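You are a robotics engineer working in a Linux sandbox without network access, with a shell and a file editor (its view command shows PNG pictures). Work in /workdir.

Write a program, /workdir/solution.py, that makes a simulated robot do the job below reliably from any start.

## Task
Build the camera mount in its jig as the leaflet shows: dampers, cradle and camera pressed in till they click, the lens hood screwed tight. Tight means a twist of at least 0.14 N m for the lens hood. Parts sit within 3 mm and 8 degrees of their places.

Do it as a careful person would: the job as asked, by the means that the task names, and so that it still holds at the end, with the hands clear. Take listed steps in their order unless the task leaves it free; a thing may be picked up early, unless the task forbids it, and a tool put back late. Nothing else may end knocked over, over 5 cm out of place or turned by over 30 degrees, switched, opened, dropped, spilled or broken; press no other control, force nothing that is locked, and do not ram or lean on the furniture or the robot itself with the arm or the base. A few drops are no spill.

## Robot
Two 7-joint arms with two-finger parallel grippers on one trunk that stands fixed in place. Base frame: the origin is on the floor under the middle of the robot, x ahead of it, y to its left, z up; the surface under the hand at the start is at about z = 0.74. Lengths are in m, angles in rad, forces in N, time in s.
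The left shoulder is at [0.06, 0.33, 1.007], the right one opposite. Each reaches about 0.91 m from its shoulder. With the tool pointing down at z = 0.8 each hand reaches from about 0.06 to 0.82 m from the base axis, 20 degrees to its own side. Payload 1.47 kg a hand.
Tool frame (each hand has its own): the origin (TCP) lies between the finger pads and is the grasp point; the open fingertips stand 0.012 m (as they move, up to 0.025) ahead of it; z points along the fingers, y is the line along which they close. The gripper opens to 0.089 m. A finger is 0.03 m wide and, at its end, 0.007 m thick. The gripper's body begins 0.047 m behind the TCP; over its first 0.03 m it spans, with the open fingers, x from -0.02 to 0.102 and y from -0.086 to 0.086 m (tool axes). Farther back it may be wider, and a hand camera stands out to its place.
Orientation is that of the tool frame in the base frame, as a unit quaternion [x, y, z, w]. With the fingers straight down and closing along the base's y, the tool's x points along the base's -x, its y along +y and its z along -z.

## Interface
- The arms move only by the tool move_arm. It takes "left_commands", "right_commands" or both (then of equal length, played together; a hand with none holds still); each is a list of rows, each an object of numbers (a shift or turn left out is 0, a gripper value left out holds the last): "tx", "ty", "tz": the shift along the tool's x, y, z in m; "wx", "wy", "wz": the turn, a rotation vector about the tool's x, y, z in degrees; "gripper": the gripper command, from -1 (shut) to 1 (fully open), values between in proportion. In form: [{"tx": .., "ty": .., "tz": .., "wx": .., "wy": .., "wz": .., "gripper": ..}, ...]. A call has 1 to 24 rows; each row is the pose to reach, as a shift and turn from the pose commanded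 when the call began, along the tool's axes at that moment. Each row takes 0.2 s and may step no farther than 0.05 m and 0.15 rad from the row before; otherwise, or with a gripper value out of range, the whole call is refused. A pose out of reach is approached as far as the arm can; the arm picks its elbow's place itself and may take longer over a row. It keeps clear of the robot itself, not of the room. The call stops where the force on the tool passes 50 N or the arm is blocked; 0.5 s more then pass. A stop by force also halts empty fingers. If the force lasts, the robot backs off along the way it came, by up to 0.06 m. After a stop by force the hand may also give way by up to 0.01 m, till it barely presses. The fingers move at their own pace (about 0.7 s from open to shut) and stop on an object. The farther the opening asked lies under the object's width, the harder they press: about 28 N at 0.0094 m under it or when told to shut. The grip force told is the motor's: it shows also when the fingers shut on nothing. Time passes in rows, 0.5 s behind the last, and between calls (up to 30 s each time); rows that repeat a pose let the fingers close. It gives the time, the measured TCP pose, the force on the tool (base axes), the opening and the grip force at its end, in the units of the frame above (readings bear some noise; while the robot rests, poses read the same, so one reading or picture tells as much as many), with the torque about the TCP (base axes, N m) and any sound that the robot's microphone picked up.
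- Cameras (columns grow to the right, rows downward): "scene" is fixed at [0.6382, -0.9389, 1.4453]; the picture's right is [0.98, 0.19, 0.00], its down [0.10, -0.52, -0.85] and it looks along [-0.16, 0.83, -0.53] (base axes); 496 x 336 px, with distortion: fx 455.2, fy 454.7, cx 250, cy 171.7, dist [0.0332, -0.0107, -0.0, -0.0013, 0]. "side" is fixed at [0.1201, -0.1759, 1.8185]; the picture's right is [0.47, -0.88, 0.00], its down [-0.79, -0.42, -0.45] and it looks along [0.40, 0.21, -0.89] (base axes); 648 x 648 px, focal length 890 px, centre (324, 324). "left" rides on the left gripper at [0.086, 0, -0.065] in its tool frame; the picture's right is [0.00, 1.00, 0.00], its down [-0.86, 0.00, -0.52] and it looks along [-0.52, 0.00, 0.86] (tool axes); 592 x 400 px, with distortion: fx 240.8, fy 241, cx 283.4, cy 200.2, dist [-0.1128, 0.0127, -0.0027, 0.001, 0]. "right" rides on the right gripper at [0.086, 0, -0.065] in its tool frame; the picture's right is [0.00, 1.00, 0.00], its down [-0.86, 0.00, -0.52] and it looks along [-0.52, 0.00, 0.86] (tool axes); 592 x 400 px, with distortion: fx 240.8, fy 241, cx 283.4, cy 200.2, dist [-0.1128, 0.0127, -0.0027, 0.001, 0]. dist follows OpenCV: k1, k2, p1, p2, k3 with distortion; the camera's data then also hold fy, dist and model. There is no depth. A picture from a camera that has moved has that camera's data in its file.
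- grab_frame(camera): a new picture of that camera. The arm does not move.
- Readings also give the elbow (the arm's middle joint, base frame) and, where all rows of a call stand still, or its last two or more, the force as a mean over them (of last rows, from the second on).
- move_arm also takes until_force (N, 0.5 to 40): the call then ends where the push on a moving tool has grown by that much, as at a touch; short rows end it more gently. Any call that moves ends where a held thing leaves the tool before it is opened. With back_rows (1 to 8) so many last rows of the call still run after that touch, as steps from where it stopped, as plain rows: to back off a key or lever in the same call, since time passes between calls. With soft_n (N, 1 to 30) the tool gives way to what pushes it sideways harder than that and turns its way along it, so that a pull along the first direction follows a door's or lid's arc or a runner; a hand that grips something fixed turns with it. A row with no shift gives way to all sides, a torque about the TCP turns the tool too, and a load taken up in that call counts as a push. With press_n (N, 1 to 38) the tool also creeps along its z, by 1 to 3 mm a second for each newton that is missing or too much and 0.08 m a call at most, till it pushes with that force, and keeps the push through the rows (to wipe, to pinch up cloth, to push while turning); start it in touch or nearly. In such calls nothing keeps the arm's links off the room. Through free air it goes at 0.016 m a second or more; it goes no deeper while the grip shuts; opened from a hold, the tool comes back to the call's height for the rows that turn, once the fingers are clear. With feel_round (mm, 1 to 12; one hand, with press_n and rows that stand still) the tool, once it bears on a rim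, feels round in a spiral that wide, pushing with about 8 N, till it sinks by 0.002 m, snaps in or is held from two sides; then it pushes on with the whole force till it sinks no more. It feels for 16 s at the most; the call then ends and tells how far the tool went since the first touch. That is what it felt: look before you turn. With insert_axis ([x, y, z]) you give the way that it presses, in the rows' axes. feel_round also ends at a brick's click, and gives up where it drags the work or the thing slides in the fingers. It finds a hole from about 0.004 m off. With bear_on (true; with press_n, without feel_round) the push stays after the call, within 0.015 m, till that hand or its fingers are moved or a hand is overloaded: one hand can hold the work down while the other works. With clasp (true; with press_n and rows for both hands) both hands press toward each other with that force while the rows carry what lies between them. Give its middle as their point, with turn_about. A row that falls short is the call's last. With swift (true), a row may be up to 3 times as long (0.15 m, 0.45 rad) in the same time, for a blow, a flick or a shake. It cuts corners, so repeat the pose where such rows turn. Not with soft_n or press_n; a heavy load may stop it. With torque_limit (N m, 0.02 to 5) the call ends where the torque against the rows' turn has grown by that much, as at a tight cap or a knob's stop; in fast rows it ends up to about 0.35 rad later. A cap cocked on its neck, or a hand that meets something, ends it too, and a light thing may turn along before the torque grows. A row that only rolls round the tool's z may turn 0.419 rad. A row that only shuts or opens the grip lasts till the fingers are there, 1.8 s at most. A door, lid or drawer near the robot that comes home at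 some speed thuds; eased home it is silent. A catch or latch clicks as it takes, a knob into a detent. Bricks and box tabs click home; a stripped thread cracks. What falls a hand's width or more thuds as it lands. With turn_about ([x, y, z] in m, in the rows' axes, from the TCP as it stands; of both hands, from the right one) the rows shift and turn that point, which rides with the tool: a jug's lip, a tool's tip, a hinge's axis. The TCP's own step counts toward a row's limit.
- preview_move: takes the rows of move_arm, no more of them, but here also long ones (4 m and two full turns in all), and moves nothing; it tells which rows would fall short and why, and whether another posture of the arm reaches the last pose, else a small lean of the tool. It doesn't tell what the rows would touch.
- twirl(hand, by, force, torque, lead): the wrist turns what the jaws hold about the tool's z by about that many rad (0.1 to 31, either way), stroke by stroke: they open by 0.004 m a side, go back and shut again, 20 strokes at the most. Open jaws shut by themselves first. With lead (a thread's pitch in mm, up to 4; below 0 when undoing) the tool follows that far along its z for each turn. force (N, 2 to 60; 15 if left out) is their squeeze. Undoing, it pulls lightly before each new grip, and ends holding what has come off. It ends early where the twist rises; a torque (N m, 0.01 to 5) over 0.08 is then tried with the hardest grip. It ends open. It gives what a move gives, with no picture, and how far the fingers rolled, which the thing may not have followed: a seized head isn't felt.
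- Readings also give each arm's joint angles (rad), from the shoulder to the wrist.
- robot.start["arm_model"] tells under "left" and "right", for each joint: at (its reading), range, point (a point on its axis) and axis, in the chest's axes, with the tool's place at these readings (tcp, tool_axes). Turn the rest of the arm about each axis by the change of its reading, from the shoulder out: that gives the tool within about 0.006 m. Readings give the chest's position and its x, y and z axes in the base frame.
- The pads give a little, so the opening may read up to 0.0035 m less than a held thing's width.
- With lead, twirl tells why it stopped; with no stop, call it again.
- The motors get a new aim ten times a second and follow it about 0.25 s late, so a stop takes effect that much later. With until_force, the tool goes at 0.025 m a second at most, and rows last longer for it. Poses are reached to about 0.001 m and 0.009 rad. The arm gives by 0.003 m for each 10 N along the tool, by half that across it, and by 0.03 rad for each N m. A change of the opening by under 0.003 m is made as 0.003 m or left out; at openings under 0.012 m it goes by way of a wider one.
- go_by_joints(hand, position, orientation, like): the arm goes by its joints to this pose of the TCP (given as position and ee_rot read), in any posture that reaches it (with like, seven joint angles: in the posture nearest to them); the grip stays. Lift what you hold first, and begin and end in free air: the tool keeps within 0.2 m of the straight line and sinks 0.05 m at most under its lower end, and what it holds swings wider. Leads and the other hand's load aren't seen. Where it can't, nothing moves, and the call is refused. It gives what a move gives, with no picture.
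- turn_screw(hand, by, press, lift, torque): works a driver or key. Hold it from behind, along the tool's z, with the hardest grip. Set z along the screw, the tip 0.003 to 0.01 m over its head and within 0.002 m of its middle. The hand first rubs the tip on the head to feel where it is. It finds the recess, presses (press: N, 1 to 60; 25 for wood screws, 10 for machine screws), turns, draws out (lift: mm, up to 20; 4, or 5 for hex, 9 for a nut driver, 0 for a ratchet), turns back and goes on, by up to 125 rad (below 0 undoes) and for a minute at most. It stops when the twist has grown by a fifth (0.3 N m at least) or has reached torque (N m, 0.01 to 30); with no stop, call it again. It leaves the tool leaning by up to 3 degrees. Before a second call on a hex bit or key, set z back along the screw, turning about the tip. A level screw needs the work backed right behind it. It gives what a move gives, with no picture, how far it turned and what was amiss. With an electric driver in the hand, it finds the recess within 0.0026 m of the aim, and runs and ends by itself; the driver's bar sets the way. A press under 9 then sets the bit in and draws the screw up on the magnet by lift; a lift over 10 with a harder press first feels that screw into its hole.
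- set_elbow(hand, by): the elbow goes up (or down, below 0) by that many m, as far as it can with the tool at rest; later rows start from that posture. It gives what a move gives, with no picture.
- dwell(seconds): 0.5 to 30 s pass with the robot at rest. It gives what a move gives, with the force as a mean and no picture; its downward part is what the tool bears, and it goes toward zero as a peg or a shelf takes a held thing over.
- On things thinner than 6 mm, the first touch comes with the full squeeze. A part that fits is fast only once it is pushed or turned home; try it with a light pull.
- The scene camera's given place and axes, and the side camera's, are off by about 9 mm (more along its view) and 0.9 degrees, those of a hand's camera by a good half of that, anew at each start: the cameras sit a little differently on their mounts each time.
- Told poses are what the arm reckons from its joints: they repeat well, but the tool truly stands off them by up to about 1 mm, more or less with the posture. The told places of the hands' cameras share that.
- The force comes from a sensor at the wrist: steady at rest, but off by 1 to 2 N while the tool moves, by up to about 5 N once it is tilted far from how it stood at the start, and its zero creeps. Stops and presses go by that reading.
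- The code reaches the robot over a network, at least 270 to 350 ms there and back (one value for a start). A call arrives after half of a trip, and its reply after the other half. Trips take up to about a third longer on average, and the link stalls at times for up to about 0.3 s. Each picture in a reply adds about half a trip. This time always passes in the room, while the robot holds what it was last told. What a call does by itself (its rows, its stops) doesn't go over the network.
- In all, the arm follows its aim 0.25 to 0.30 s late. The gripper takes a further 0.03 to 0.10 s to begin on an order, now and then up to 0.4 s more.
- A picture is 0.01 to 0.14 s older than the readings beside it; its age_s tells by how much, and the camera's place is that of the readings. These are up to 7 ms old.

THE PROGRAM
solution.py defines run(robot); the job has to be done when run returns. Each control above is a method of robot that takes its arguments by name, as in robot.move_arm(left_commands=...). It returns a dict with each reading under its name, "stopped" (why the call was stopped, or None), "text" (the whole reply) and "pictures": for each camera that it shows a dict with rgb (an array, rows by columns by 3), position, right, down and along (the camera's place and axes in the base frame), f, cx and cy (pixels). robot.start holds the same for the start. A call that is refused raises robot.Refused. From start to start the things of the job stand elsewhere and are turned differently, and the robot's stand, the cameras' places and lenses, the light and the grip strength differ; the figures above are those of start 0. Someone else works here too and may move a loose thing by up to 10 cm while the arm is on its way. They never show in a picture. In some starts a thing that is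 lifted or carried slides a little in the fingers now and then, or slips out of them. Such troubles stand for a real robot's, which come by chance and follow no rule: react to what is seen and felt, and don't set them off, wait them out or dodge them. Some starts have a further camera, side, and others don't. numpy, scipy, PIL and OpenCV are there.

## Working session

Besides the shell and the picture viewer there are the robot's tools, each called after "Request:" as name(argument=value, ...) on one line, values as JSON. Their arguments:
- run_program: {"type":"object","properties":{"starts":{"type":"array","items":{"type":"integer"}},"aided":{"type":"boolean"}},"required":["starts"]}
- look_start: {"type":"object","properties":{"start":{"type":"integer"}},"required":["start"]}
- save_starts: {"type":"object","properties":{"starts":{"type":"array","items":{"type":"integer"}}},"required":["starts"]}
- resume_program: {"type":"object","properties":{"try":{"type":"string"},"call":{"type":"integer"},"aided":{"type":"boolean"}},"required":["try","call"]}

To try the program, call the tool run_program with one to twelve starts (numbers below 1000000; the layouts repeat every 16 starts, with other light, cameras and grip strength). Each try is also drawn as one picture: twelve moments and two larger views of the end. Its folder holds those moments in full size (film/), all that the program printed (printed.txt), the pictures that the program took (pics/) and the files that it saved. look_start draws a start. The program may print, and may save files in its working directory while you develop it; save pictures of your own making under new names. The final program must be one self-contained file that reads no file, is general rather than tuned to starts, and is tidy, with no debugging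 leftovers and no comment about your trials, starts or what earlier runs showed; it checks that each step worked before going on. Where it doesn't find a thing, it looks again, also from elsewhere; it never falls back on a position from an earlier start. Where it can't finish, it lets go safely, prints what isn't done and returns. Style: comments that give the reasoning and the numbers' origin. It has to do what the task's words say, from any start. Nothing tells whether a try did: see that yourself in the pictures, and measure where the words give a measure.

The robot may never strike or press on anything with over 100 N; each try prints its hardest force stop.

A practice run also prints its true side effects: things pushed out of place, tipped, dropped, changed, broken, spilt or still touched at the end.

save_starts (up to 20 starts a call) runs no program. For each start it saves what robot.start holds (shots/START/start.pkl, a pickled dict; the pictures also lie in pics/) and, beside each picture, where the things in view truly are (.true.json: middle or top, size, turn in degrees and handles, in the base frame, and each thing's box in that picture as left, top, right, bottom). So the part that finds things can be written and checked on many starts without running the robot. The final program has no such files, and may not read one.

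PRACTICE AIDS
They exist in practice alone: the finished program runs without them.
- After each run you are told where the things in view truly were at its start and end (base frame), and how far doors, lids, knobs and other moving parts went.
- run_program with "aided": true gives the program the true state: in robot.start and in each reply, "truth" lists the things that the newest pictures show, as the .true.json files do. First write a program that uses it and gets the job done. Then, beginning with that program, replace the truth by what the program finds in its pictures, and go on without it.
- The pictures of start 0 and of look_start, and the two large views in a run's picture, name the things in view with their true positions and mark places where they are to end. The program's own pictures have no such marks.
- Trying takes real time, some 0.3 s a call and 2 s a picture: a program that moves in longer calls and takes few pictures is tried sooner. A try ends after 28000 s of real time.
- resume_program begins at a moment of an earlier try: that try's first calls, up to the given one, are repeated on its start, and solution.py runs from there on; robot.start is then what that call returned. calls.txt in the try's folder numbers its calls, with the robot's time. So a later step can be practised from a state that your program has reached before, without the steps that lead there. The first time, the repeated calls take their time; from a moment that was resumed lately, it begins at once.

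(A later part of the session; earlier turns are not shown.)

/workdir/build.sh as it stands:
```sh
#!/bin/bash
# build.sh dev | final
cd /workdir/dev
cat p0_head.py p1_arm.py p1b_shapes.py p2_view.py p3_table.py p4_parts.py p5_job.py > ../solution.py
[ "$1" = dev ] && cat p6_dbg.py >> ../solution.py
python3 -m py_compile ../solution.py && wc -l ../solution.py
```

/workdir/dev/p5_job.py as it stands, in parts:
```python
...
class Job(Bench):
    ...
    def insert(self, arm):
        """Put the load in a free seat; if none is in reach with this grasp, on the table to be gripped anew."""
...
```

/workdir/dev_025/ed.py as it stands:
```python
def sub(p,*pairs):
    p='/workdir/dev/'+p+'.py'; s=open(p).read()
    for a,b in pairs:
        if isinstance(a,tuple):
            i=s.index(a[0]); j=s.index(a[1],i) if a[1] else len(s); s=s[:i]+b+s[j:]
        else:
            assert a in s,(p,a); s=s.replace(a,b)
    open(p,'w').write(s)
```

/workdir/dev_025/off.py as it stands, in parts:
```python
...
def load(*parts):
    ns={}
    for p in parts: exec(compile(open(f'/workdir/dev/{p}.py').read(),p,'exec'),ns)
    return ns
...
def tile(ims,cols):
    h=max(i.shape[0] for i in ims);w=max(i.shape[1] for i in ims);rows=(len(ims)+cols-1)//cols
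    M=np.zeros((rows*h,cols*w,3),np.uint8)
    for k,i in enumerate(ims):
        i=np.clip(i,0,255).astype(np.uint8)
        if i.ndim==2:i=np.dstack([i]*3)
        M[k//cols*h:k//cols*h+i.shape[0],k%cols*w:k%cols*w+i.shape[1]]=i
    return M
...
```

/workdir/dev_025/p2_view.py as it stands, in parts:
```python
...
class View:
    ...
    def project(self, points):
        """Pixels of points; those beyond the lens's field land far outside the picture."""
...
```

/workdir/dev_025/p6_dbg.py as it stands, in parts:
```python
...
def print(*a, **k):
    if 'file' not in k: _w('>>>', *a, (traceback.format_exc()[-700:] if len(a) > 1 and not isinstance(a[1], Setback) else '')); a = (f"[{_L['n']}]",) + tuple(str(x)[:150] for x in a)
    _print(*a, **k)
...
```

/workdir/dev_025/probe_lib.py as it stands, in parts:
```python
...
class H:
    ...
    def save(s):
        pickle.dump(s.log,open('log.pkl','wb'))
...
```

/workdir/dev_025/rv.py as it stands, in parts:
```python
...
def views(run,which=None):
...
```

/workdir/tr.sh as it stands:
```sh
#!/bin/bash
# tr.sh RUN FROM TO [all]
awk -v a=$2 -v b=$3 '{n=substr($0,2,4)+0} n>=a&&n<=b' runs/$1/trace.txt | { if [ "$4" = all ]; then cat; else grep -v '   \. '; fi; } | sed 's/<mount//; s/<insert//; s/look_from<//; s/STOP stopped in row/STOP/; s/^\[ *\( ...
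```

Request:
run_program(starts=[304,306,307,308,309,310,311,312,313,314,318,319], aided=true)

```text
start 304: the program ran to its end; ended at 1158 s after 590 calls; force stops 0; side effects: none; picture: runs/026_start304/film.png
truly, at the start (base frame, m): rubber damper middle [0.655, 0.236, 0.76], turned 63.0 degrees; rubber damper middle [0.431, 0.067, 0.76], turned 152.0 degrees; rubber damper middle [0.742, 0.134, 0.76], turned 13.0 degrees; rubber damper middle [0.529, 0.206, 0.76], turned 10.0 degrees; camera cradle middle [0.561, -0.197, 0.747], turned -65.0 degrees; mapping camera middle [0.672, -0.07, 0.766], turned 32.0 degrees; lens hood middle [0.463, 0.139, 0.749], turned -135.0 degrees; damper holder middle [0.565, 0.295, 0.747], turned -90.0 degrees; hanger plate middle [0.58, 0.09, 0.764], turned -90.0 degrees; cradle rest middle [0.55, -0.1, 0.747], turned -90.0 degrees
truly, at the end (base frame, m): rubber damper middle [0.56, 0.047, 0.778], turned 37.0 degrees; rubber damper middle [0.598, 0.047, 0.778], turned 169.0 degrees; rubber damper middle [0.6, 0.133, 0.778], turned 153.0 degrees; rubber damper middle [0.562, 0.133, 0.778], turned 107.0 degrees; camera cradle middle [0.58, 0.09, 0.792], turned 89.0 degrees; mapping camera middle [0.58, 0.09, 0.814], turned 89.0 degrees; lens hood middle [0.58, 0.09, 0.844], turned -118.0 degrees
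[56] Setback: the left arm was stopped (test drop damper)
[94] Setback: the left arm was stopped (test drop damper)
[193] Setback: the damper is not where it was
[309] Setback: the right arm was stopped (test drop cradle)
[347] Setback: the right arm was stopped (test drop cradle)
[421] Setback: the right arm was stopped (test drop camera)
[502] Setback: the left arm was stopped (test drop lens hood)
[590] The camera mount is built.
[590] sim 1158 s, cpu 84 s, 156 views

start 306: the program ran to its end; ended at 1197 s after 629 calls; force stops 0; side effects: none; picture: runs/026_start306/film.png
truly, at the start (base frame, m): rubber damper middle [0.716, 0.241, 0.76], turned 75.0 degrees; rubber damper middle [0.724, 0.305, 0.76], turned 10.0 degrees; rubber damper middle [0.457, 0.084, 0.76], turned -9.0 degrees; rubber damper middle [0.703, -0.071, 0.76], turned -146.0 degrees; camera cradle middle [0.617, -0.188, 0.76], turned -148.0 degrees; mapping camera middle [0.843, -0.16, 0.766], turned -70.0 degrees; lens hood middle [0.528, -0.048, 0.749], turned 111.0 degrees; cradle rest middle [0.6, -0.15, 0.747], turned -90.0 degrees; hanger plate middle [0.63, 0.04, 0.764], turned -90.0 degrees; damper holder middle [0.615, 0.245, 0.747], turned -90.0 degrees
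truly, at the end (base frame, m): rubber damper middle [0.65, -0.003, 0.778], turned 89.0 degrees; rubber damper middle [0.648, 0.083, 0.778], turned 31.0 degrees; rubber damper middle [0.61, 0.083, 0.778], turned -10.0 degrees; rubber damper middle [0.612, -0.003, 0.778], turned 89.0 degrees; camera cradle middle [0.63, 0.04, 0.792], turned -89.0 degrees; mapping camera middle [0.63, 0.04, 0.814], turned -89.0 degrees; lens hood middle [0.631, 0.038, 0.843], turned 19.0 degrees; hanger plate middle [0.63, 0.04, 0.764], turned -89.0 degrees; cradle rest middle [0.6, -0.15, 0.747], turned -90.0 degrees; damper holder middle [0.615, 0.245, 0.747], turned -90.0 degrees; mount leaflet middle [0.886, 0.121, 0.873], turned -93.0 degrees
[62] Setback: the right arm was stopped (test drop damper)
[102] Setback: the right arm was stopped (test drop damper)
[292] Setback: the right arm was stopped (test drop cradle)
[333] Setback: the cradle is not where it was
[360] Setback: the right arm was stopped (test drop cradle)
[452] Setback: the right arm was stopped (test drop camera)
[536] Setback: the left arm was stopped (test drop lens hood)
[609] Setback: the lens hood seized early, cocked on its thread
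[610] Setback: the left hand has no free way
[611] Setback: the left hand has no free way
[612] Setback: the left hand has no free way
[613] Setback: the left hand has no free way
[614] Setback: the left hand has no free way
[615] Setback: the left hand has no free way
[616] Setback: the left hand has no free way
[617] Setback: the left hand has no free way
[618] Setback: the left hand has no free way
[619] Setback: the left hand has no free way
[620] Setback: the left hand has no free way
[621] Setback: the left hand has no free way
[622] Setback: the left hand has no free way
[623] Setback: the left hand has no free way
[624] Setback: the left hand has no free way
[625] Setback: the left hand has no free way
[626] Setback: the left hand has no free way
[627] Setback: the left hand has no free way
[628] Setback: the left hand has no free way
[629] Setback: the left hand has no free way
[629] Setback: the left hand has no free way
[629] Not done: the lens hood is not tight
[629] sim 1196 s, cpu 95 s, 174 views

start 307: the program ran to its end; ended at 1296 s after 686 calls; force stops 0; side effects: none; picture: runs/026_start307/film.png
truly, at the start (base frame, m): rubber damper middle [0.667, 0.042, 0.76], turned -12.0 degrees; rubber damper middle [0.701, -0.109, 0.76], turned 90.0 degrees; rubber damper middle [0.558, 0.197, 0.76], turned 61.0 degrees; rubber damper middle [0.467, -0.041, 0.76], turned -52.0 degrees; camera cradle middle [0.543, -0.256, 0.76], turned -158.0 degrees; mapping camera middle [0.695, -0.176, 0.766], turned 28.0 degrees; lens hood middle [0.676, -0.269, 0.749], turned 30.0 degrees; damper holder middle [0.565, 0.095, 0.747], turned -90.0 degrees; hanger plate middle [0.58, -0.11, 0.764], turned -90.0 degrees; cradle rest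 middle [0.565, -0.287, 0.747], turned -85.0 degrees
truly, at the end (base frame, m): rubber damper middle [0.599, -0.067, 0.778], turned 7.0 degrees; rubber damper middle [0.561, -0.153, 0.778], turned 72.0 degrees; rubber damper middle [0.561, -0.067, 0.778], turned 78.0 degrees; rubber damper middle [0.599, -0.153, 0.778], turned -68.0 degrees; camera cradle middle [0.58, -0.11, 0.792], turned -90.0 degrees; mapping camera middle [0.706, -0.123, 0.76], turned 74.0 degrees; lens hood middle [0.676, -0.269, 0.749], turned 30.0 degrees
[62] Setback: the right arm was stopped (test drop damper)
[101] Setback: the left arm was stopped (test drop damper)
[282] Setback: the right arm was stopped (stopped in row 1 (right hand): the held thing left the tool; the commanded pose is now the measured one)
[356] Setback: the right arm was stopped (test drop cradle)
[440] Setback: the right arm was stopped (test drop camera)
[462] Setback: no loose camera was where it had been seen
[483] Setback: no loose camera was where it had been seen
[501] Setback: no loose camera was where it had been seen
[521] Setback: no loose camera was where it had been seen
[539] Setback: no loose camera was where it had been seen
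[559] Setback: no loose camera was where it had been seen
[580] Setback: no loose camera was where it had been seen
[601] Setback: no loose camera was where it had been seen
[624] Setback: no loose camera was where it had been seen
[647] Setback: no loose camera was where it had been seen
[667] Setback: no loose camera was where it had been seen
[684] Setback: no loose camera was where it had been seen
[686] Not done: 1 x camera not fitted; 1 x lens hood not fitted; the lens hood is not tight
[686] sim 1296 s, cpu 138 s, 212 views

start 308: the program ran to its end; ended at 1343 s after 633 calls; force stops 0; side effects: none; picture: runs/026_start308/film.png
truly, at the start (base frame, m): rubber damper middle [0.743, 0.3, 0.76], turned 115.0 degrees; rubber damper middle [0.44, 0.162, 0.76], turned 83.0 degrees; rubber damper middle [0.759, 0.397, 0.76], turned -15.0 degrees; rubber damper middle [0.524, 0.126, 0.76], turned -16.0 degrees; camera cradle middle [0.655, -0.262, 0.747], turned 99.0 degrees; mapping camera middle [0.801, -0.187, 0.766], turned 159.0 degrees; lens hood middle [0.728, 0.083, 0.749], turned 7.0 degrees; cradle rest middle [0.6, -0.1, 0.747], turned -90.0 degrees; hanger plate middle [0.63, 0.09, 0.764], turned -90.0 degrees; damper holder middle [0.615, 0.295, 0.747], turned -90.0 degrees
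truly, at the end (base frame, m): rubber damper middle [0.612, 0.133, 0.778], turned 112.0 degrees; rubber damper middle [0.65, 0.133, 0.778], turned 96.0 degrees; rubber damper middle [0.648, 0.047, 0.778], turned -43.0 degrees; rubber damper middle [0.61, 0.047, 0.778], turned -12.0 degrees; camera cradle middle [0.63, 0.09, 0.792], turned -91.0 degrees; mapping camera middle [0.63, 0.09, 0.814], turned -91.0 degrees; lens hood middle [0.63, 0.09, 0.844], turned 1.0 degrees
[56] Setback: the left arm was stopped (test drop damper)
[117] Setback: the right arm was stopped (test drop damper)
[323] Setback: the right arm was stopped (test drop cradle)
[360] Setback: the right arm was stopped (test drop cradle)
[429] Setback: the camera is not where it was
[454] Setback: the right arm was stopped (test drop camera)
[544] Setback: the left arm was stopped (test drop lens hood)
[633] The camera mount is built.
[633] sim 1343 s, cpu 79 s, 163 views

start 309: the program ran to its end; ended at 1403 s after 682 calls; force stops 0; side effects: none; picture: runs/026_start309/film.png
truly, at the start (base frame, m): rubber damper middle [0.734, -0.183, 0.76], turned 153.0 degrees; rubber damper middle [0.657, -0.18, 0.76], turned -96.0 degrees; rubber damper middle [0.707, 0.2, 0.76], turned 80.0 degrees; rubber damper middle [0.55, -0.184, 0.76], turned 9.0 degrees; camera cradle middle [0.497, 0.006, 0.747], turned 25.0 degrees; mapping camera middle [0.685, -0.252, 0.766], turned -40.0 degrees; lens hood middle [0.771, -0.003, 0.749], turned -31.0 degrees; damper holder middle [0.615, 0.145, 0.747], turned -90.0 degrees; cradle rest middle [0.6, -0.25, 0.747], turned -90.0 degrees; hanger plate middle [0.63, -0.06, 0.764], turned -90.0 degrees
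truly, at the end (base frame, m): rubber damper middle [0.61, -0.103, 0.778], turned 138.0 degrees; rubber damper middle [0.65, -0.017, 0.778], turned -169.0 degrees; rubber damper middle [0.612, -0.017, 0.778], turned 138.0 degrees; rubber damper middle [0.648, -0.103, 0.778], turned 14.0 degrees; camera cradle middle [0.63, -0.06, 0.792], turned 89.0 degrees; mapping camera middle [0.63, -0.06, 0.814], turned 89.0 degrees; lens hood middle [0.63, -0.06, 0.844], turned 38.0 degrees
[61] Setback: the right arm was stopped (test drop damper)
[101] Setback: the left arm was stopped (test drop damper)
[232] Setback: the fingers missed the damper
[374] Setback: the right arm was stopped (test drop cradle)
[414] Setback: the right arm was stopped (test drop cradle)
[513] Setback: the right arm was stopped (test drop camera)
[587] Setback: the right arm was stopped (test drop lens hood)
[682] The camera mount is built.
[682] sim 1403 s, cpu 86 s, 166 views

start 310: the program ran to its end; ended at 1275 s after 682 calls; force stops 0; side effects: none; picture: runs/026_start310/film.png
truly, at the start (base frame, m): rubber damper middle [0.653, 0.114, 0.76], turned -87.0 degrees; rubber damper middle [0.49, 0.066, 0.76], turned 98.0 degrees; rubber damper middle [0.468, -0.002, 0.76], turned -107.0 degrees; rubber damper middle [0.697, 0.168, 0.76], turned -37.0 degrees; camera cradle middle [0.523, -0.215, 0.76], turned -119.0 degrees; mapping camera middle [0.699, -0.093, 0.766], turned -78.0 degrees; lens hood middle [0.659, 0.245, 0.749], turned -28.0 degrees; damper holder middle [0.565, 0.195, 0.747], turned -90.0 degrees; hanger plate middle [0.58, -0.01, 0.764], turned -90.0 degrees; cradle rest middle [0.55, -0.2, 0.747], turned -90.0 degrees
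truly, at the end (base frame, m): rubber damper middle [0.599, -0.053, 0.778], turned -66.0 degrees; rubber damper middle [0.561, 0.033, 0.778], turned 124.0 degrees; rubber damper middle [0.561, -0.053, 0.778], turned -116.0 degrees; rubber damper middle [0.599, 0.033, 0.778], turned -76.0 degrees; camera cradle middle [0.58, -0.01, 0.792], turned -90.0 degrees; mapping camera middle [0.699, -0.058, 0.76], turned -83.0 degrees; lens hood middle [0.659, 0.245, 0.749], turned -28.0 degrees
[64] Setback: the right arm was stopped (test drop damper)
[140] Setback: the left arm was stopped (test drop damper)
[312] Setback: the right arm was stopped (test drop cradle)
[336] Setback: no loose cradle was where it had been seen
[375] Setback: the right arm was stopped (test drop cradle)
[423] Setback: the right arm was stopped (stopped in row 4 (right hand): the held thing left the tool; the commanded pose is now the measured one)
[516] Setback: the right arm was stopped (test drop camera)
[536] Setback: no loose camera was where it had been seen
[551] Setback: no loose camera was where it had been seen
[567] Setback: no loose camera was where it had been seen
[585] Setback: no loose camera was where it had been seen
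[601] Setback: no loose camera was where it had been seen
[616] Setback: no loose camera was where it had been seen
[633] Setback: no loose camera was where it had been seen
[648] Setback: no loose camera was where it had been seen
[663] Setback: no loose camera was where it had been seen
[680] Setback: no loose camera was where it had been seen
[682] Not done: 1 x camera not fitted; 1 x lens hood not fitted; the lens hood is not tight
[682] sim 1275 s, cpu 110 s, 209 views

start 311: the program ran to its end; ended at 1243 s after 628 calls; force stops 0; side effects: none; picture: runs/026_start311/film.png
truly, at the start (base frame, m): rubber damper middle [0.55, 0.105, 0.76], turned 72.0 degrees; rubber damper middle [0.508, 0.15, 0.76], turned 32.0 degrees; rubber damper middle [0.729, -0.101, 0.76], turned -68.0 degrees; rubber damper middle [0.56, 0.15, 0.76], turned -98.0 degrees; camera cradle middle [0.581, -0.157, 0.756], turned -36.0 degrees; mapping camera middle [0.777, -0.197, 0.766], turned -82.0 degrees; lens hood middle [0.675, 0.374, 0.749], turned -59.0 degrees; cradle rest middle [0.633, -0.195, 0.747], turned -106.0 degrees; hanger plate middle [0.68, 0.04, 0.764], turned -90.0 degrees; damper holder middle [0.665, 0.245, 0.747], turned -90.0 degrees
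truly, at the end (base frame, m): rubber damper middle [0.66, -0.003, 0.778], turned 62.0 degrees; rubber damper middle [0.7, 0.083, 0.778], turned 34.0 degrees; rubber damper middle [0.698, -0.003, 0.778], turned -101.0 degrees; rubber damper middle [0.662, 0.083, 0.778], turned -65.0 degrees; camera cradle middle [0.68, 0.04, 0.792], turned -91.0 degrees; mapping camera middle [0.68, 0.04, 0.814], turned -91.0 degrees; lens hood middle [0.68, 0.04, 0.844], turned -80.0 degrees
[58] Setback: the left arm was stopped (test drop damper)
[135] Setback: the right arm was stopped (test drop damper)
[294] Setback: the left arm was stopped (test drop cradle)
[331] Setback: the right arm was stopped (test drop cradle)
[382] Setback: no hand can get at the cradle
[468] Setback: the left arm was stopped (test drop camera)
[543] Setback: the left arm was stopped (test drop lens hood)
[628] The camera mount is built.
[628] sim 1243 s, cpu 81 s, 164 views

start 312: the program ran to its end; ended at 1256 s after 688 calls; force stops 0; side effects: dm hood on the floor; picture: runs/026_start312/film.png
truly, at the start (base frame, m): rubber damper middle [0.736, -0.131, 0.76], turned 73.0 degrees; rubber damper middle [0.73, -0.195, 0.76], turned -127.0 degrees; rubber damper middle [0.725, -0.085, 0.76], turned 39.0 degrees; rubber damper middle [0.749, -0.026, 0.76], turned 48.0 degrees; camera cradle middle [0.45, -0.124, 0.747], turned -151.0 degrees; mapping camera middle [0.702, -0.36, 0.766], turned 149.0 degrees; lens hood middle [0.494, 0.102, 0.749], turned -147.0 degrees; damper holder middle [0.615, 0.095, 0.747], turned -90.0 degrees; hanger plate middle [0.63, -0.11, 0.764], turned -90.0 degrees; cradle rest middle [0.6, -0.3, 0.747], turned -90.0 degrees
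truly, at the end (base frame, m): rubber damper middle [0.648, -0.153, 0.778], turned 49.0 degrees; rubber damper middle [0.61, -0.153, 0.778], turned -138.0 degrees; rubber damper middle [0.649, -0.067, 0.778], turned -10.0 degrees; rubber damper middle [0.611, -0.067, 0.778], turned 35.0 degrees; camera cradle middle [0.63, -0.11, 0.792], turned -91.0 degrees; mapping camera middle [0.63, -0.11, 0.814], turned -91.0 degrees; lens hood middle [0.946, -0.347, 0.009], turned -141.0 degrees
[66] Setback: the right arm was stopped (test drop damper)
[105] Setback: the right arm was stopped (test drop damper)
[279] Setback: the right arm was stopped (test drop cradle)
[317] Setback: the right arm was stopped (test drop cradle)
[410] Setback: the right arm was stopped (test drop camera)
[486] Setback: the right arm was stopped (test drop lens hood)
[505] Setback: no loose lens hood was where it had been seen
[523] Setback: no loose lens hood was where it had been seen
[539] Setback: no loose lens hood was where it had been seen
[554] Setback: no loose lens hood was where it had been seen
[572] Setback: no loose lens hood was where it had been seen
[588] Setback: no loose lens hood was where it had been seen
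[603] Setback: no loose lens hood was where it had been seen
[621] Setback: no loose lens hood was where it had been seen
[636] Setback: no loose lens hood was where it had been seen
[652] Setback: no loose lens hood was where it had been seen
[670] Setback: no loose lens hood was where it had been seen
[686] Setback: no loose lens hood was where it had been seen
[688] Not done: 1 x lens hood not fitted; the lens hood is not tight
[688] sim 1256 s, cpu 102 s, 206 views

start 313: the program ran to its end; ended at 853 s after 391 calls; force stops 0; side effects: none; picture: runs/026_start313/film.png
truly, at the start (base frame, m): rubber damper middle [0.604, -0.071, 0.76], turned -150.0 degrees; rubber damper middle [0.471, 0.097, 0.76], turned -6.0 degrees; rubber damper middle [0.686, 0.087, 0.76], turned -129.0 degrees; rubber damper middle [0.672, 0.13, 0.76], turned 136.0 degrees; camera cradle middle [0.443, -0.103, 0.747], turned 88.0 degrees; mapping camera middle [0.645, -0.247, 0.766], turned 151.0 degrees; lens hood middle [0.664, -0.098, 0.749], turned -68.0 degrees; hanger plate middle [0.58, 0.04, 0.764], turned -90.0 degrees; damper holder middle [0.565, 0.245, 0.747], turned -90.0 degrees; cradle rest middle [0.55, -0.15, 0.747], turned -90.0 degrees
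truly, at the end (base frame, m): rubber damper middle [0.567, -0.101, 0.749], turned 52.0 degrees; rubber damper middle [0.561, 0.083, 0.778], turned -4.0 degrees; rubber damper middle [0.599, -0.003, 0.778], turned -142.0 degrees; rubber damper middle [0.507, 0.016, 0.749], turned 48.0 degrees; camera cradle middle [0.443, -0.103, 0.747], turned 88.0 degrees; mapping camera middle [0.645, -0.247, 0.766], turned 151.0 degrees; lens hood middle [0.664, -0.098, 0.749], turned -68.0 degrees
[61] Setback: the right arm was stopped (stopped in row 3 (right hand): the held thing left the tool; the commanded pose is now the measured one)
[101] Setback: the left arm was stopped (test drop damper)
[162] Setback: the right arm was stopped (test drop damper)
[204] Setback: the fingers met something on the way to the damper
[213] Setback: no hand can get at the damper
[309] Setback: the fingers met something on the way to the damper
[318] Setback: no hand can get at the damper
[328] Setback: no hand can get at the damper
[335] Setback: no hand can get at the damper
[344] Setback: no hand can get at the damper
[351] Setback: no hand can get at the damper
[359] Setback: no hand can get at the damper
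[366] Setback: no hand can get at the damper
[373] Setback: no hand can get at the damper
[380] Setback: no hand can get at the damper
[388] Setback: no hand can get at the damper
[391] Not done: 2 x damper not fitted; 1 x cradle not fitted; 1 x camera not fitted; 1 x lens hood not fitted; the lens hood is not tight
[391] sim 853 s, cpu 84 s, 104 views

start 314: the program ran to its end; ended at 615 s after 313 calls; force stops 0; side effects: none; picture: runs/026_start314/film.png
truly, at the start (base frame, m): rubber damper middle [0.44, 0.231, 0.76], turned -40.0 degrees; rubber damper middle [0.471, 0.074, 0.76], turned -103.0 degrees; rubber damper middle [0.437, 0.008, 0.76], turned 154.0 degrees; rubber damper middle [0.483, -0.08, 0.76], turned -59.0 degrees; camera cradle middle [0.553, -0.224, 0.757], turned -142.0 degrees; mapping camera middle [0.674, -0.311, 0.766], turned 149.0 degrees; lens hood middle [0.696, 0.147, 0.749], turned -144.0 degrees; cradle rest middle [0.566, -0.166, 0.747], turned -115.0 degrees; damper holder middle [0.565, 0.195, 0.747], turned -90.0 degrees; hanger plate middle [0.58, -0.01, 0.764], turned -90.0 degrees
truly, at the end (base frame, m): rubber damper middle [0.512, 0.052, 0.749], turned -159.0 degrees; rubber damper middle [0.561, 0.033, 0.778], turned -105.0 degrees; rubber damper middle [0.598, -0.053, 0.778], turned 167.0 degrees; rubber damper middle [0.56, -0.053, 0.778], turned -88.0 degrees; camera cradle middle [0.553, -0.224, 0.757], turned -142.0 degrees; mapping camera middle [0.674, -0.311, 0.766], turned 149.0 degrees; lens hood middle [0.696, 0.147, 0.749], turned -144.0 degrees
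[56] Setback: the left arm was stopped (test drop damper)
[126] Setback: the left arm was stopped (test drop damper)
[183] Setback: no hand can get at the damper
[233] Setback: no hand can get at the damper
[238] Setback: no hand can get at the damper
[243] Setback: no hand can get at the damper
[248] Setback: no hand can get at the damper
[253] Setback: no hand can get at the damper
[258] Setback: no hand can get at the damper
[263] Setback: no hand can get at the damper
[268] Setback: no hand can get at the damper
[273] Setback: no hand can get at the damper
[278] Setback: no hand can get at the damper
[283] Setback: no hand can get at the damper
[289] Setback: no hand can get at the damper
[294] Setback: no hand can get at the damper
[299] Setback: no hand can get at the damper
[304] Setback: no hand can get at the damper
[309] Setback: no hand can get at the damper
[313] Not done: 1 x damper not fitted; 1 x cradle not fitted; 1 x camera not fitted; 1 x lens hood not fitted; the lens hood is not tight
[313] sim 615 s, cpu 85 s, 100 views

start 318: the program ran to its end; ended at 1434 s after 667 calls; force stops 0; side effects: none; picture: runs/026_start318/film.png
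truly, at the start (base frame, m): rubber damper middle [0.687, 0.363, 0.76], turned -121.0 degrees; rubber damper middle [0.511, 0.282, 0.76], turned 165.0 degrees; rubber damper middle [0.404, 0.205, 0.749], turned 179.0 degrees; rubber damper middle [0.567, 0.315, 0.76], turned -29.0 degrees; camera cradle middle [0.685, -0.226, 0.747], turned 3.0 degrees; mapping camera middle [0.688, 0.123, 0.766], turned -113.0 degrees; lens hood middle [0.631, -0.089, 0.749], turned -7.0 degrees; cradle rest middle [0.55, -0.15, 0.747], turned -90.0 degrees; hanger plate middle [0.58, 0.04, 0.764], turned -90.0 degrees; damper holder middle [0.43, 0.127, 0.747], turned -87.0 degrees
truly, at the end (base frame, m): rubber damper middle [0.6, 0.083, 0.778], turned -132.0 degrees; rubber damper middle [0.598, -0.003, 0.778], turned -75.0 degrees; rubber damper middle [0.562, 0.083, 0.778], turned 79.0 degrees; rubber damper middle [0.56, -0.003, 0.778], turned -21.0 degrees; camera cradle middle [0.58, 0.04, 0.792], turned 89.0 degrees; mapping camera middle [0.58, 0.04, 0.814], turned 89.0 degrees; lens hood middle [0.58, 0.04, 0.844], turned -33.0 degrees
[85] Setback: the right arm was stopped (test drop damper)
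[126] Setback: the left arm was stopped (test drop damper)
[357] Setback: the right arm was stopped (test drop cradle)
[398] Setback: the right arm was stopped (test drop cradle)
[482] Setback: the left arm was stopped (test drop camera)
[567] Setback: the right arm was stopped (test drop lens hood)
[667] The camera mount is built.
[667] sim 1434 s, cpu 84 s, 164 views

start 319: the program ran to its end; ended at 1003 s after 491 calls; force stops 0; side effects: dm hanger was pushed out of place; picture: runs/026_start319/film.png
truly, at the start (base frame, m): rubber damper middle [0.446, 0.12, 0.76], turned -3.0 degrees; rubber damper middle [0.653, 0.33, 0.76], turned 67.0 degrees; rubber damper middle [0.616, 0.156, 0.76], turned 136.0 degrees; rubber damper middle [0.454, 0.057, 0.76], turned 124.0 degrees; camera cradle middle [0.491, -0.225, 0.747], turned 77.0 degrees; mapping camera middle [0.733, 0.018, 0.766], turned 35.0 degrees; lens hood middle [0.724, 0.212, 0.749], turned 87.0 degrees; damper holder middle [0.615, 0.245, 0.747], turned -90.0 degrees; hanger plate middle [0.63, 0.04, 0.764], turned -90.0 degrees; cradle rest middle [0.6, -0.15, 0.747], turned -90.0 degrees
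truly, at the end (base frame, m): rubber damper middle [0.668, 0.165, 0.784], turned -23.0 degrees; rubber damper middle [0.649, 0.081, 0.786], turned 60.0 degrees; rubber damper middle [0.686, 0.073, 0.785], turned 11.0 degrees; rubber damper middle [0.705, 0.156, 0.783], turned 126.0 degrees; camera cradle middle [0.63, 0.04, 0.786], turned 90.0 degrees; mapping camera middle [0.733, 0.018, 0.766], turned 35.0 degrees; lens hood middle [0.724, 0.212, 0.749], turned 87.0 degrees
[56] Setback: the left arm was stopped (test drop damper)
[114] Setback: the right arm was stopped (test drop damper)
[317] Setback: the right arm was stopped (test drop cradle)
[358] Setback: the left arm was stopped (test drop cradle)
[453] Setback: the cradle did not click
[454] Setback: the left hand has no free way
[455] Setback: the left hand has no free way
[456] Setback: the left hand has no free way
[457] Setback: the left hand has no free way
[458] Setback: the left hand has no free way
[459] Setback: the left hand has no free way
[460] Setback: the left hand has no free way
[461] Setback: the left hand has no free way
[462] Setback: the left hand has no free way
[463] Setback: the left hand has no free way
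[464] Setback: the left hand has no free way
[465] Setback: the left hand has no free way
[466] Setback: the left hand has no free way
[467] Setback: the left hand has no free way
[468] Setback: the left hand has no free way
[469] Setback: the left hand has no free way
[470] Setback: the left hand has no free way
[471] Setback: the left hand has no free way
[472] Setback: the left hand has no free way
[473] Setback: the left hand has no free way
[474] Setback: the left hand has no free way
[475] Setback: the left hand has no free way
[476] Setback: the left hand has no free way
[477] Setback: the left hand has no free way
[478] Setback: the left hand has no free way
[479] Setback: the left hand has no free way
[480] Setback: the left hand has no free way
[481] Setback: the left hand has no free way
[482] Setback: the left hand has no free way
[483] Setback: the left hand has no free way
[484] Setback: the left hand has no free way
[485] Setback: the left hand has no free way
[491] Not done: 1 x cradle not fitted; 1 x camera not fitted; 1 x lens hood not fitted; the lens hood is not tight
[491] sim 1003 s, cpu 120 s, 116 views
```

```bash
cd /workdir; ./build.sh dev; W=200 ./tr.sh 026_start319 380 456 | grep -v "^[0-9]* view" | tail -32
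```

```text
1652 ../solution.py
400 fit sight share 0.98 moved [-0.4 -0. -0. ] turn [0. 0. 0.1] cradle at [608.3 6.8 784.8] tilt 21.8 ERR [-0.7 -1.2 1.8] truetilt 21 yaw -0.3
403 INSERT
406 fit see_load share 0.97 moved [-0.1 0.6 -0.4] turn [0.4 0.1 -0. ] cradle at [630.7 40.1 835.5] tilt 0.5 ERR [0.7 0.1 1.5] truetilt 1 yaw -0.3
408 fit see_load share 0.97 moved [-0.1 0.1 -0. ] turn [0.2 0. -0. ] cradle at [631.8 40.7 810.7] tilt 0.2 ERR [-0.2 -0.3 0.7] truetilt 1 yaw 0.1
408 fit drift share 0.00 moved [0. 0. 0.] turn [0. 0. 0.] plate at [630.7 40. 767.4] tilt 0.0 ERR [-34.3 -78. -0.6] truetilt 20 yaw 5.1
410 CONTACT cradle [-0.2 -0.4 7.3]
413 PRESSED cradle False 6.0 [-0.6 -0.6 6.5]
414 CONTACT cradle [1.1 -1.7 3.4]
427 PRESSED cradle False -6.2 [-5.2 -5.2 -5.7]
430 fit see_load share 0.38 moved [-1. 0.8 -0.9] turn [0.6 0. -0.1] cradle at [624.8 34.8 816.5] tilt 1.3 ERR [-0.2 -0.2 1.5] truetilt 17 yaw 0.1
430 fit see_load share 0.54 moved [0.3 2.6 -4.2] turn [6.2 0.1 0.1] cradle at [626.1 36.5 810.2] tilt 6.6 ERR [1.1 1.5 -4.8] truetilt 17 yaw 0.3
430 fit see_load share 0.99 moved [0.3 0.5 4.6] turn [17.4 0.3 0.2] cradle at [626.2 34.4 816. ] tilt 17.8 ERR [1.2 -0.6 1. ] truetilt 17 yaw 0.4
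432 fit see_load share 1.00 moved [-0. -0. 0.1] turn [0.1 -0. -0. ] cradle at [630. 39.7 810.8] tilt 0.3 ERR [1. -0.3 0.8] truetilt 0 yaw 0.0
432 fit drift share 0.00 moved [0. 0. 0.] turn [0. 0. 0.] plate at [630.7 40. 767.4] tilt 0.0 ERR [-32.3 -77. -0.6] truetilt 20 yaw 5.1
435 CONTACT cradle [0.2 0.1 7.3]
438 PRESSED cradle False 6.6 [0.5 -0.6 6.9]
439 CONTACT cradle [2.4 -1.8 6. ]
440 PRESSED cradle False 6.0 [2.1 -2. 5.9]
442 fit see_load share 1.00 moved [0. -0. -0.2] turn [0.8 -0. -0. ] cradle at [631.5 36.8 825. ] tilt 0.7 ERR [0.5 -0.2 1. ] truetilt 0 yaw -0.1
444 fit see_load share 1.00 moved [-0. 0. -0.] turn [-0.1 -0. 0. ] cradle at [630.6 39.1 810.5] tilt 0.3 ERR [0.6 0.1 0.5] truetilt 0 yaw -0.1
444 fit drift share 0.00 moved [0. 0. 0.] turn [0. 0. 0.] plate at [630.7 40. 767.4] tilt 0.0 ERR [-40.3 -72. -0.6] truetilt 18 yaw 13.1
447 CONTACT cradle [0.3 0.6 6.7]
450 PRESSED cradle False 6.2 [-0.5 1.1 6.6]
451 CONTACT cradle [2.2 -0.9 5.5]
452 PRESSED cradle False 5.5 [2.2 -1. 5.5]
453 >>> Setback: the cradle did not click 
454 SETDOWN left cradle grasp 1 fit cost 3.8 roll 5 lean 8 [470. 40. 747.1]
454 >>> Setback: the left hand has no free way 
455 SETDOWN left cradle grasp 1 fit cost 4.7 roll 14 lean 8 [430. -20. 747.1]
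455 >>> Setback: the left hand has no free way 
456 SETDOWN left cradle grasp 1 fit cost 4.7 roll 13 lean 8 [410. 0. 747.1]
456 >>> Setback: the left hand has no free way 
```

```bash
cd /workdir; W=200 ./tr.sh 026_start306 555 590 | grep -v "^[0-9]* view" | tail -16; W=170 ./tr.sh 026_start306 596 611 all | tail -22
```

```text
559 FOUND lens hood at [507.7 23.4 748.1] tilt 0.0 ERR [-0.3 0.4 -0.9] truetilt 180
563 fit remeasure share 0.89 moved [-0. -0.7 -0.2] turn [-0. 0. -0.2] plate at [629.6 40.3 766.3] tilt 0.0 ERR [-0.4 0.3 0.3] truetilt 0 yaw 0.4
563 PICK left lens hood grasp 0 fit cost 5.1 roll 5 lean 0
567 fit sight share 0.89 moved [0.1 0.3 -0. ] turn [0. 0. 0.2] lens hood at [507.8 23.8 748.1] tilt 0.0 ERR [-0.2 0.8 -0.9] truetilt 180
571 fit sight share 0.71 moved [-0.6 0.2 -0. ] turn [0. 0. 0.1] lens hood at [507.2 24. 748.1] tilt 0.0 ERR [-0.8 1. -0.9] truetilt 180
573 INSERT
578 fit see_load share 0.97 moved [0.3 -0.3 -0.5] turn [0.4 0.7 0. ] lens hood at [629.3 40.8 878.7] tilt 0.5 ERR [-0.7 0.8 -1.3] truetilt 179
580 fit see_load share 0.97 moved [0.3 -0.2 0.2] turn [0.1 0.1 -0. ] lens hood at [629.2 41. 853.6] tilt 0.4 ERR [-0.8 1. -1.4] truetilt 179
580 fit drift share 0.97 moved [-0.2 -0. -0. ] turn [0. -0. 0.] plate at [629.4 40.3 766.3] tilt 0.0 ERR [-0.6 0.3 0.3] truetilt 0 yaw 0.4
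581 CONTACT lens hood [0.4 -0.4 -1.7]
584 PRESSED lens hood False -4.8 [0.9 -0.9 -4.8]
596 fit sight share 0.69 moved [4.6 -1.8 -0. ] turn [0. -0. 1.8] lens hood at [634.1 38.5 846.9] tilt 0.0 ERR [3.1 -0.5 3.9] truetilt 174
597 . l _srows<line<settle<close_in<screw p[634.6 37.6 889.8] F[0. 0.1 -0.2] Tz0.0 g54.9 q3 0.19 q7 0.06 
598 . l _srows<line<settle<close_in<screw p[634.3 38.8 890.2] F[-0.6 0.2 -0.4] Tz0.0 g54.9 q3 0.20 q7 0.06 
599 . l _srows<nudge<feel<close_in<screw p[633.9 38.4 865.7] F[-0.7 0.2 -0.6] Tz0.01 g54.9 q3 0.19 q7 0.07 
600 view 173 sight<close_in<screw
600 fit sight share 0.58 moved [0.5 0.1 -0. ] turn [-0. 0. 0.1] lens hood at [634.6 38.6 846.9] tilt 0.0 ERR [3.6 -0.4 3.9] truetilt 174
601 . l _srows<line<settle<close_in<screw p[634.9 38.6 865.7] F[-0.6 0.1 -0.2] Tz0.0 g54.9 q3 0.19 q7 0.06 
602 . l _srows<line<screw p[629.7 40.5 865.4] F[-0.1 0.4 0. ] Tz0.0 g54.9 q3 -0.05 q7 1.28 
603 . l screw p[627.5 39.6 865.4] F[-0.3 0.1 -0.1] Tz0.01 g60.8 q3 0.42 q7 -1.14 {'fingers rolled': 2.618, 'strokes': 2} 
604 . l _srows<line<screw p[630.6 40.1 865.7] F[-0.3 0.1 -0.5] Tz0.01 g60.8 q3 -0.06 q7 1.28 
605 . l screw p[630.8 40.5 866.3] F[-0.1 0.2 -0.3] Tz0.0 g60.8 q3 0.41 q7 -1.15 {'fingers rolled': 2.618, 'strokes': 2} 
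606 . l _srows<line<screw p[629.4 41.3 865.7] F[-0.7 0.8 -1. ] Tz0.0 g60.8 q3 -0.07 q7 1.28 
607 . l screw p[631. 40.4 866.6] F[-0.3 -0. -0.1] Tz0.0 g60.5 q3 -0.05 q7 1.19 {'fingers rolled': 0.541, 'strokes': 2} STOP the twist at the wrist rose to the torque aske
608 . l screw p[628.7 38.9 873.6] F[-0.2 0.3 -0.8] Tz-0.01 g40.4 q3 -0.37 q7 2.81 {'fingers rolled': -4.887, 'strokes': 3} STOP it has come off its thread and is still he
609 . l grip<screw p[628.6 39. 873.4] F[-0.2 0.3 -0.7] Tz0.0 g54.3 q3 -0.37 q7 2.81 
609 >>> Setback: the lens hood seized early, cocked on its thread 
610 . l recover p[628.6 39. 873.4] F[-0.2 0.3 -0.7] Tz0.0 g54.3 q3 -0.37 q7 2.81 
610 SCREW
610 >>> Setback: the left hand has no free way 
611 . l recover p[628.6 38.9 873.4] F[-0.2 0.3 -0.6] Tz-0.01 g54.3 q3 -0.37 q7 2.81 
611 SCREW
611 >>> Setback: the left hand has no free way 
```

```bash
cd /workdir; W=170 ./tr.sh 026_start319 356 406 all | grep -v "^[0-9]* view\|survey\|peek" | tail -30; cat dev/rv.py
```

```text
356 . l _srows<line<travel p[584.1 -49.2 856.4] F[-0.4 -0.4 -1.6] Tz0.01 g45.2 q3 0.26 q7 -0.47 
357 . l _srows<line<travel p[630.1 39.2 858.3] F[0. -0.2 0.1] Tz0.0 g53.2 q3 0.43 q7 -0.92 
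357 DROP cradle 4 6
358 . l grip<_srows<line<travel p[630.3 39.7 858.1] F[-0.2 -0.6 0.1] Tz0.0 g0.0 q3 0.43 q7 -0.92 
358 >>> Setback: the left arm was stopped (test drop cradle) 
359 . l recover p[630.4 39.7 858.1] F[-0.2 -0.6 0.2] Tz0.0 g0.0 q3 0.43 q7 -0.92 
360 . l grip<recover p[630.3 39.7 858.1] F[-0.2 -0.6 0.2] Tz-0.01 g14.1 q3 0.43 q7 -0.92 
374 STOCK level 740.6 {'damper': [[668.0, 47.0, 790.0], [635.0, 135.0, 792.0], [673.0, 132.0, 798.0]], 'cradle': [[611.0, 10.0, 780.0]], 'camera': [[733.0, 17.0, 781.0]],
380 FOUND cradle at [609.5 7.5 784.8] tilt 21.8 ERR [0.5 -0.5 1.8] truetilt 21 yaw -0.1
384 fit remeasure share 0.03 moved [-1.5 -5. -0.2] turn [0. 0. -2.2] plate at [629.1 35. 767.2] tilt 0.0 ERR [-24.9 -58. -11.8] truetilt 11 yaw 0.9
388 fit remeasure share 0.05 moved [-4.5 -1.3 0.6] turn [-0. 0. -1.5] plate at [626.1 38.7 768.1] tilt 0.0 ERR [-27.9 -54.3 -10.9] truetilt 11 yaw 1.6
393 fit remeasure share 0.07 moved [-1.6 -3.2 -0.3] turn [0. 0. -2.6] plate at [629. 36.8 767.1] tilt 0.0 ERR [-25. -56.2 -11.9] truetilt 11 yaw 0.5
393 PICK left cradle grasp 1 fit cost 21.5 roll -63 lean 19
394 . l _srows<line<travel<close_in<pick p[588.2 7.2 851.4] F[0. 0.1 -0.5] Tz0.0 g88.9 q3 0.37 q7 -0.60 
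395 . l grip<close_in<pick p[588.3 7.2 851.6] F[-0.2 -0.4 -0.2] Tz0.03 g57.8 q3 0.37 q7 -0.61 
396 fit sight share 0.99 moved [-0.8 -0.6 -0. ] turn [0. -0. -0.3] cradle at [608.7 6.8 784.8] tilt 21.8 ERR [-0.3 -1.2 1.8] truetilt 21 yaw -0.4
397 . l _srows<line<settle<close_in<pick p[587.8 7.2 845.9] F[-0.7 -0.3 0. ] Tz0.01 g57.8 q3 0.37 q7 -0.60 
398 . l _srows<line<settle<close_in<pick p[587.2 7.2 847.4] F[-0.3 -0.4 0. ] Tz0.03 g57.8 q3 0.37 q7 -0.61 
399 . l _srows<nudge<feel<close_in<pick p[601.3 6.3 808.1] F[-0.2 -0.5 0.2] Tz0.02 g57.8 q3 0.33 q7 -0.58 
400 fit sight share 0.98 moved [-0.4 -0. -0. ] turn [0. 0. 0.1] cradle at [608.3 6.8 784.8] tilt 21.8 ERR [-0.7 -1.2 1.8] truetilt 21 yaw -0.3
401 . l _srows<line<settle<close_in<pick p[599.3 5.8 806.9] F[-0.2 -0.4 -0.5] Tz0.01 g57.8 q3 0.32 q7 -0.55 
402 . l _srows<line<settle<close_in<pick p[601.2 6.1 807.2] F[-0.6 -0.1 -0.5] Tz0.01 g57.8 q3 0.32 q7 -0.56 
403 . l grip<seize<pick p[601. 6.2 807.1] F[-0.7 -0.4 -0.3] Tz0.02 g45.2 q3 0.32 q7 -0.56 
403 INSERT
404 . l _srows<line<travel p[601.4 6. 851.1] F[-0.5 -0.2 -1.4] Tz0.01 g45.2 q3 0.37 q7 -0.63 
405 . l _srows<line<travel p[629.6 41.9 860.1] F[-0.2 -0.3 -1.6] Tz0.0 g45.2 q3 0.53 q7 -1.00 
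406 fit see_load share 0.97 moved [-0.1 0.6 -0.4] turn [0.4 0.1 -0. ] cradle at [630.7 40.1 835.5] tilt 0.5 ERR [0.7 0.1 1.5] truetilt 1 yaw -0.3
# replay views of a run
from off import *
import sys
ALL=('p0_head','p1_arm','p1b_shapes','p2_view','p3_table','p4_parts','p5_job')
ns=load(*ALL); globals().update(ns)
np.set_printoptions(suppress=True,precision=2,linewidth=200)
def views(run,which=None):
    d=pickle.load(open(f'/workdir/runs/{run}/log.pkl','rb')); arms={h:FakeArm(h) for h in('left','right')}; V={}
    for e in d['log']: arms[e['cam']].mount=e['mount']
    first=set()
    for i,e in enumerate(d['log']):
        if which is not None and i not in which and e['cam'] in first: continue
        first.add(e['cam'])
        a=arms[e['cam']]; a.tool=e['tool']; a.gap=e['gap']; p=dict(e['pic']); p['rgb']=cv2.imdecode(p['rgb'],1)
        v=View(p,a,a.tool); v.tag=e['tag']; v.truth=e['truth']; v.raw=p['rgb']; v.plate=e['plate']; v.load=e['load']; V[i]=v
    return d,V
KN={k.name:k for k in KINDS}
def job_of(run,d,V):
    n=int(run.split('start')[1]); r=FakeRobot(n%16); r.Refused=KeyError; j=Job(r)
    j.plate=j.jig=d['plate']; j.leaflet=d['leaflet']; j.table.level=d['level']; j.update_table()
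    for v in V.values(): j.arms[v.arm.name].mount=v.arm.mount
    return j
def hpic(t,c,n=50,k=5):
    i,j=cell_of(c); w=t.heights[i-n:i+n,j-n:j+n][::-1,::-1]
    im=cv2.applyColorMap(np.clip(w*4.5,0,255).astype(np.uint8),cv2.COLORMAP_JET)[...,::-1].copy(); im[w==0]=255
    return cv2.resize(im,None,fx=k,fy=k,interpolation=cv2.INTER_NEAREST)
```

```bash
cd /workdir; W=150 ./tr.sh 026_start319 335 364 all | cut -c1-150 | grep -v "settle" | tail -26; cd dev; cat > /tmp/v.py <<'E'
import sys; sys.path.insert(0,'/workdir/dev')
from rv import *
run=sys.argv[1]; idx=list(map(int,sys.argv[3:])); half=int(sys.argv[2]) 
d,V=views(run,idx); ims=[]
for i in idx:
    v=V[i]; im=v.raw.copy()
    if half:
        import os
        c=np.array(eval(os.environ['C'])) if 'C' in os.environ else v.plate[:3,3]
        u=v.project(c); im=cv2.resize(cv2.getRectSubPix(im,(2*half,2*half),tuple(map(float,u))),(400,400),interpolation=cv2.INTER_CUBIC)
    cv2.putText(im,str(i),(5,15),0,.5,(255,255,0)); ims.append(im)
save(tile(ims,min(len(ims),3 if half else 2)))
E
grep -n "view" ../runs/026_start319/trace.txt | awk -F'[][ ]+' '$2>=335 && $2<=384' | cut -c1-90
```

```text
344 . l _srows<line<travel<peek<inspect<moun p[568.9 86.6 879.2] F[0.3 -0.5 0. ] Tz-0.02 g88.9 q3 0.63 q7 -1.07 
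345 view 90 peek<inspect
346 . l _srows<line<travel<peek<inspect<moun p[689.4 95.6 879.2] F[-0.2 -0.2 0.2] Tz0.0 g88.9 q3 0.52 q7 -1.11 
347 view 91 peek<inspect
347 fit remeasure share 0.79 moved [0.3 0.4 0.8] turn [0. 0. 0.1] plate at [630.7 40. 767.4] tilt 0.0 ERR [0.7 -0. 1.4] truetilt 0 yaw 0.1
347 PICK left cradle grasp 0 fit cost 8.9 roll -58 lean 30
348 . l _srows<line<travel<close_in<pick p[566.4 -48.6 851.2] F[-0.4 -0.5 0. ] Tz0.02 g88.9 q3 0.27 q7 -0.42 
349 . l grip<close_in<pick p[565.8 -48.1 851.5] F[-0.1 0. -0.2] Tz0.01 g58.1 q3 0.27 q7 -0.42 
350 view 92 sight<close_in<pick
350 fit sight share 1.00 moved [-0.4 -0.2 -0. ] turn [-0. -0. 0.1] cradle at [591.9 -43. 775.5] tilt 30.0 ERR [0.9 -1. 0.5] truetilt 30 yaw 0.2
352 . l _srows<nudge<feel<close_in<pick p[583.9 -51.1 793.9] F[-0.2 -0.2 0.3] Tz0.0 g58.1 q3 0.23 q7 -0.38 
353 view 93 sight<close_in<pick
353 fit sight share 0.99 moved [0.1 0.7 0. ] turn [-0. 0. 0.] cradle at [592. -42.3 775.5] tilt 30.0 ERR [1. -0.3 0.5] truetilt 30 yaw 0.3
355 . l grip<seize<pick p[584. -49.2 794.6] F[-0.3 -0.5 0.1] Tz0.03 g45.2 q3 0.23 q7 -0.40 
355 INSERT
356 . l _srows<line<travel p[584.1 -49.2 856.4] F[-0.4 -0.4 -1.6] Tz0.01 g45.2 q3 0.26 q7 -0.47 
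357 . l _srows<line<travel p[630.1 39.2 858.3] F[0. -0.2 0.1] Tz0.0 g53.2 q3 0.43 q7 -0.92 
357 DROP cradle 4 6
358 . l grip<_srows<line<travel p[630.3 39.7 858.1] F[-0.2 -0.6 0.1] Tz0.0 g0.0 q3 0.43 q7 -0.92 
358 >>> Setback: the left arm was stopped (test drop cradle) 
359 . l recover p[630.4 39.7 858.1] F[-0.2 -0.6 0.2] Tz0.0 g0.0 q3 0.43 q7 -0.92 
360 . l grip<recover p[630.3 39.7 858.1] F[-0.2 -0.6 0.2] Tz-0.01 g14.1 q3 0.43 q7 -0.92 
361 . l _srows<line<travel<survey p[530.3 335.8 1078.5] F[-0.2 0.1 -0.1] Tz0.0 g14.1 q3 0.38 q7 0.13 
362 . l grip<survey p[530.6 335.8 1078.4] F[-0. -0.3 -0.2] Tz0.03 g88.9 q3 0.38 q7 0.13 
363 view 94 survey
364 . l _srows<line<travel<survey p[457.9 226.9 1080.2] F[-0.2 -0.4 -0.1] Tz0.02 g88.9 q3 0.51 q7 0.34 
416:[ 336  632.0]    view 87 look_from<survey
419:[ 338  637.9]    view 88 look_from<peek<find<mount
421:[ 340  640.3]    view 89 look_from<peek<find<mount
427:[ 345  655.6]    view 90 look_from<peek<inspect<mount
429:[ 347  658.1]    view 91 look_from<peek<inspect<mount
434:[ 350  663.3]    view 92 sight<close_in<pick<mount
438:[ 353  670.8]    view 93 sight<close_in<pick<mount
452:[ 363  688.1]    view 94 look_from<survey
454:[ 365  690.6]    view 95 look_from<survey
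456:[ 367  693.2]    view 96 look_from<survey
459:[ 370  699.5]    view 97 look_from<survey
461:[ 372  702.1]    view 98 look_from<survey
463:[ 374  704.5]    view 99 look_from<survey
468:[ 378  717.4]    view 100 look_from<peek<find<mount
470:[ 380  719.8]    view 101 look_from<peek<find<mount
473:[ 382  724.2]    view 102 look_from<peek<inspect<mount
475:[ 384  727.3]    view 103 look_from<peek<inspect<mount
```

```bash
cd /workdir/dev; python3 /tmp/v.py 026_start319 110 90 93 94 96 100 101; python3 - <<'E'
import pickle
d=pickle.load(open('/workdir/runs/026_start319/log.pkl','rb'))
for i in (91,93,94,95,100):
    print(i,[(t['name'][-6:],t['centre'],t['tilt']) for t in d['log'][i]['truth'] if 'plate' in t['name'] or 'cradle' in t['name'][-6:]])
E
```

```text
91 [('cradle', [0.591, -0.042, 0.775], 30), (' plate', [0.63, 0.04, 0.764], 0)]
93 [('cradle', [0.591, -0.042, 0.775], 30), (' plate', [0.63, 0.04, 0.764], 0)]
94 [('cradle', [0.609, 0.008, 0.783], 21), (' plate', [0.654, 0.093, 0.777], 11)]
95 [('cradle', [0.609, 0.008, 0.783], 21), (' plate', [0.654, 0.093, 0.777], 11)]
100 [('cradle', [0.609, 0.008, 0.783], 21), (' plate', [0.654, 0.093, 0.777], 11)]
```

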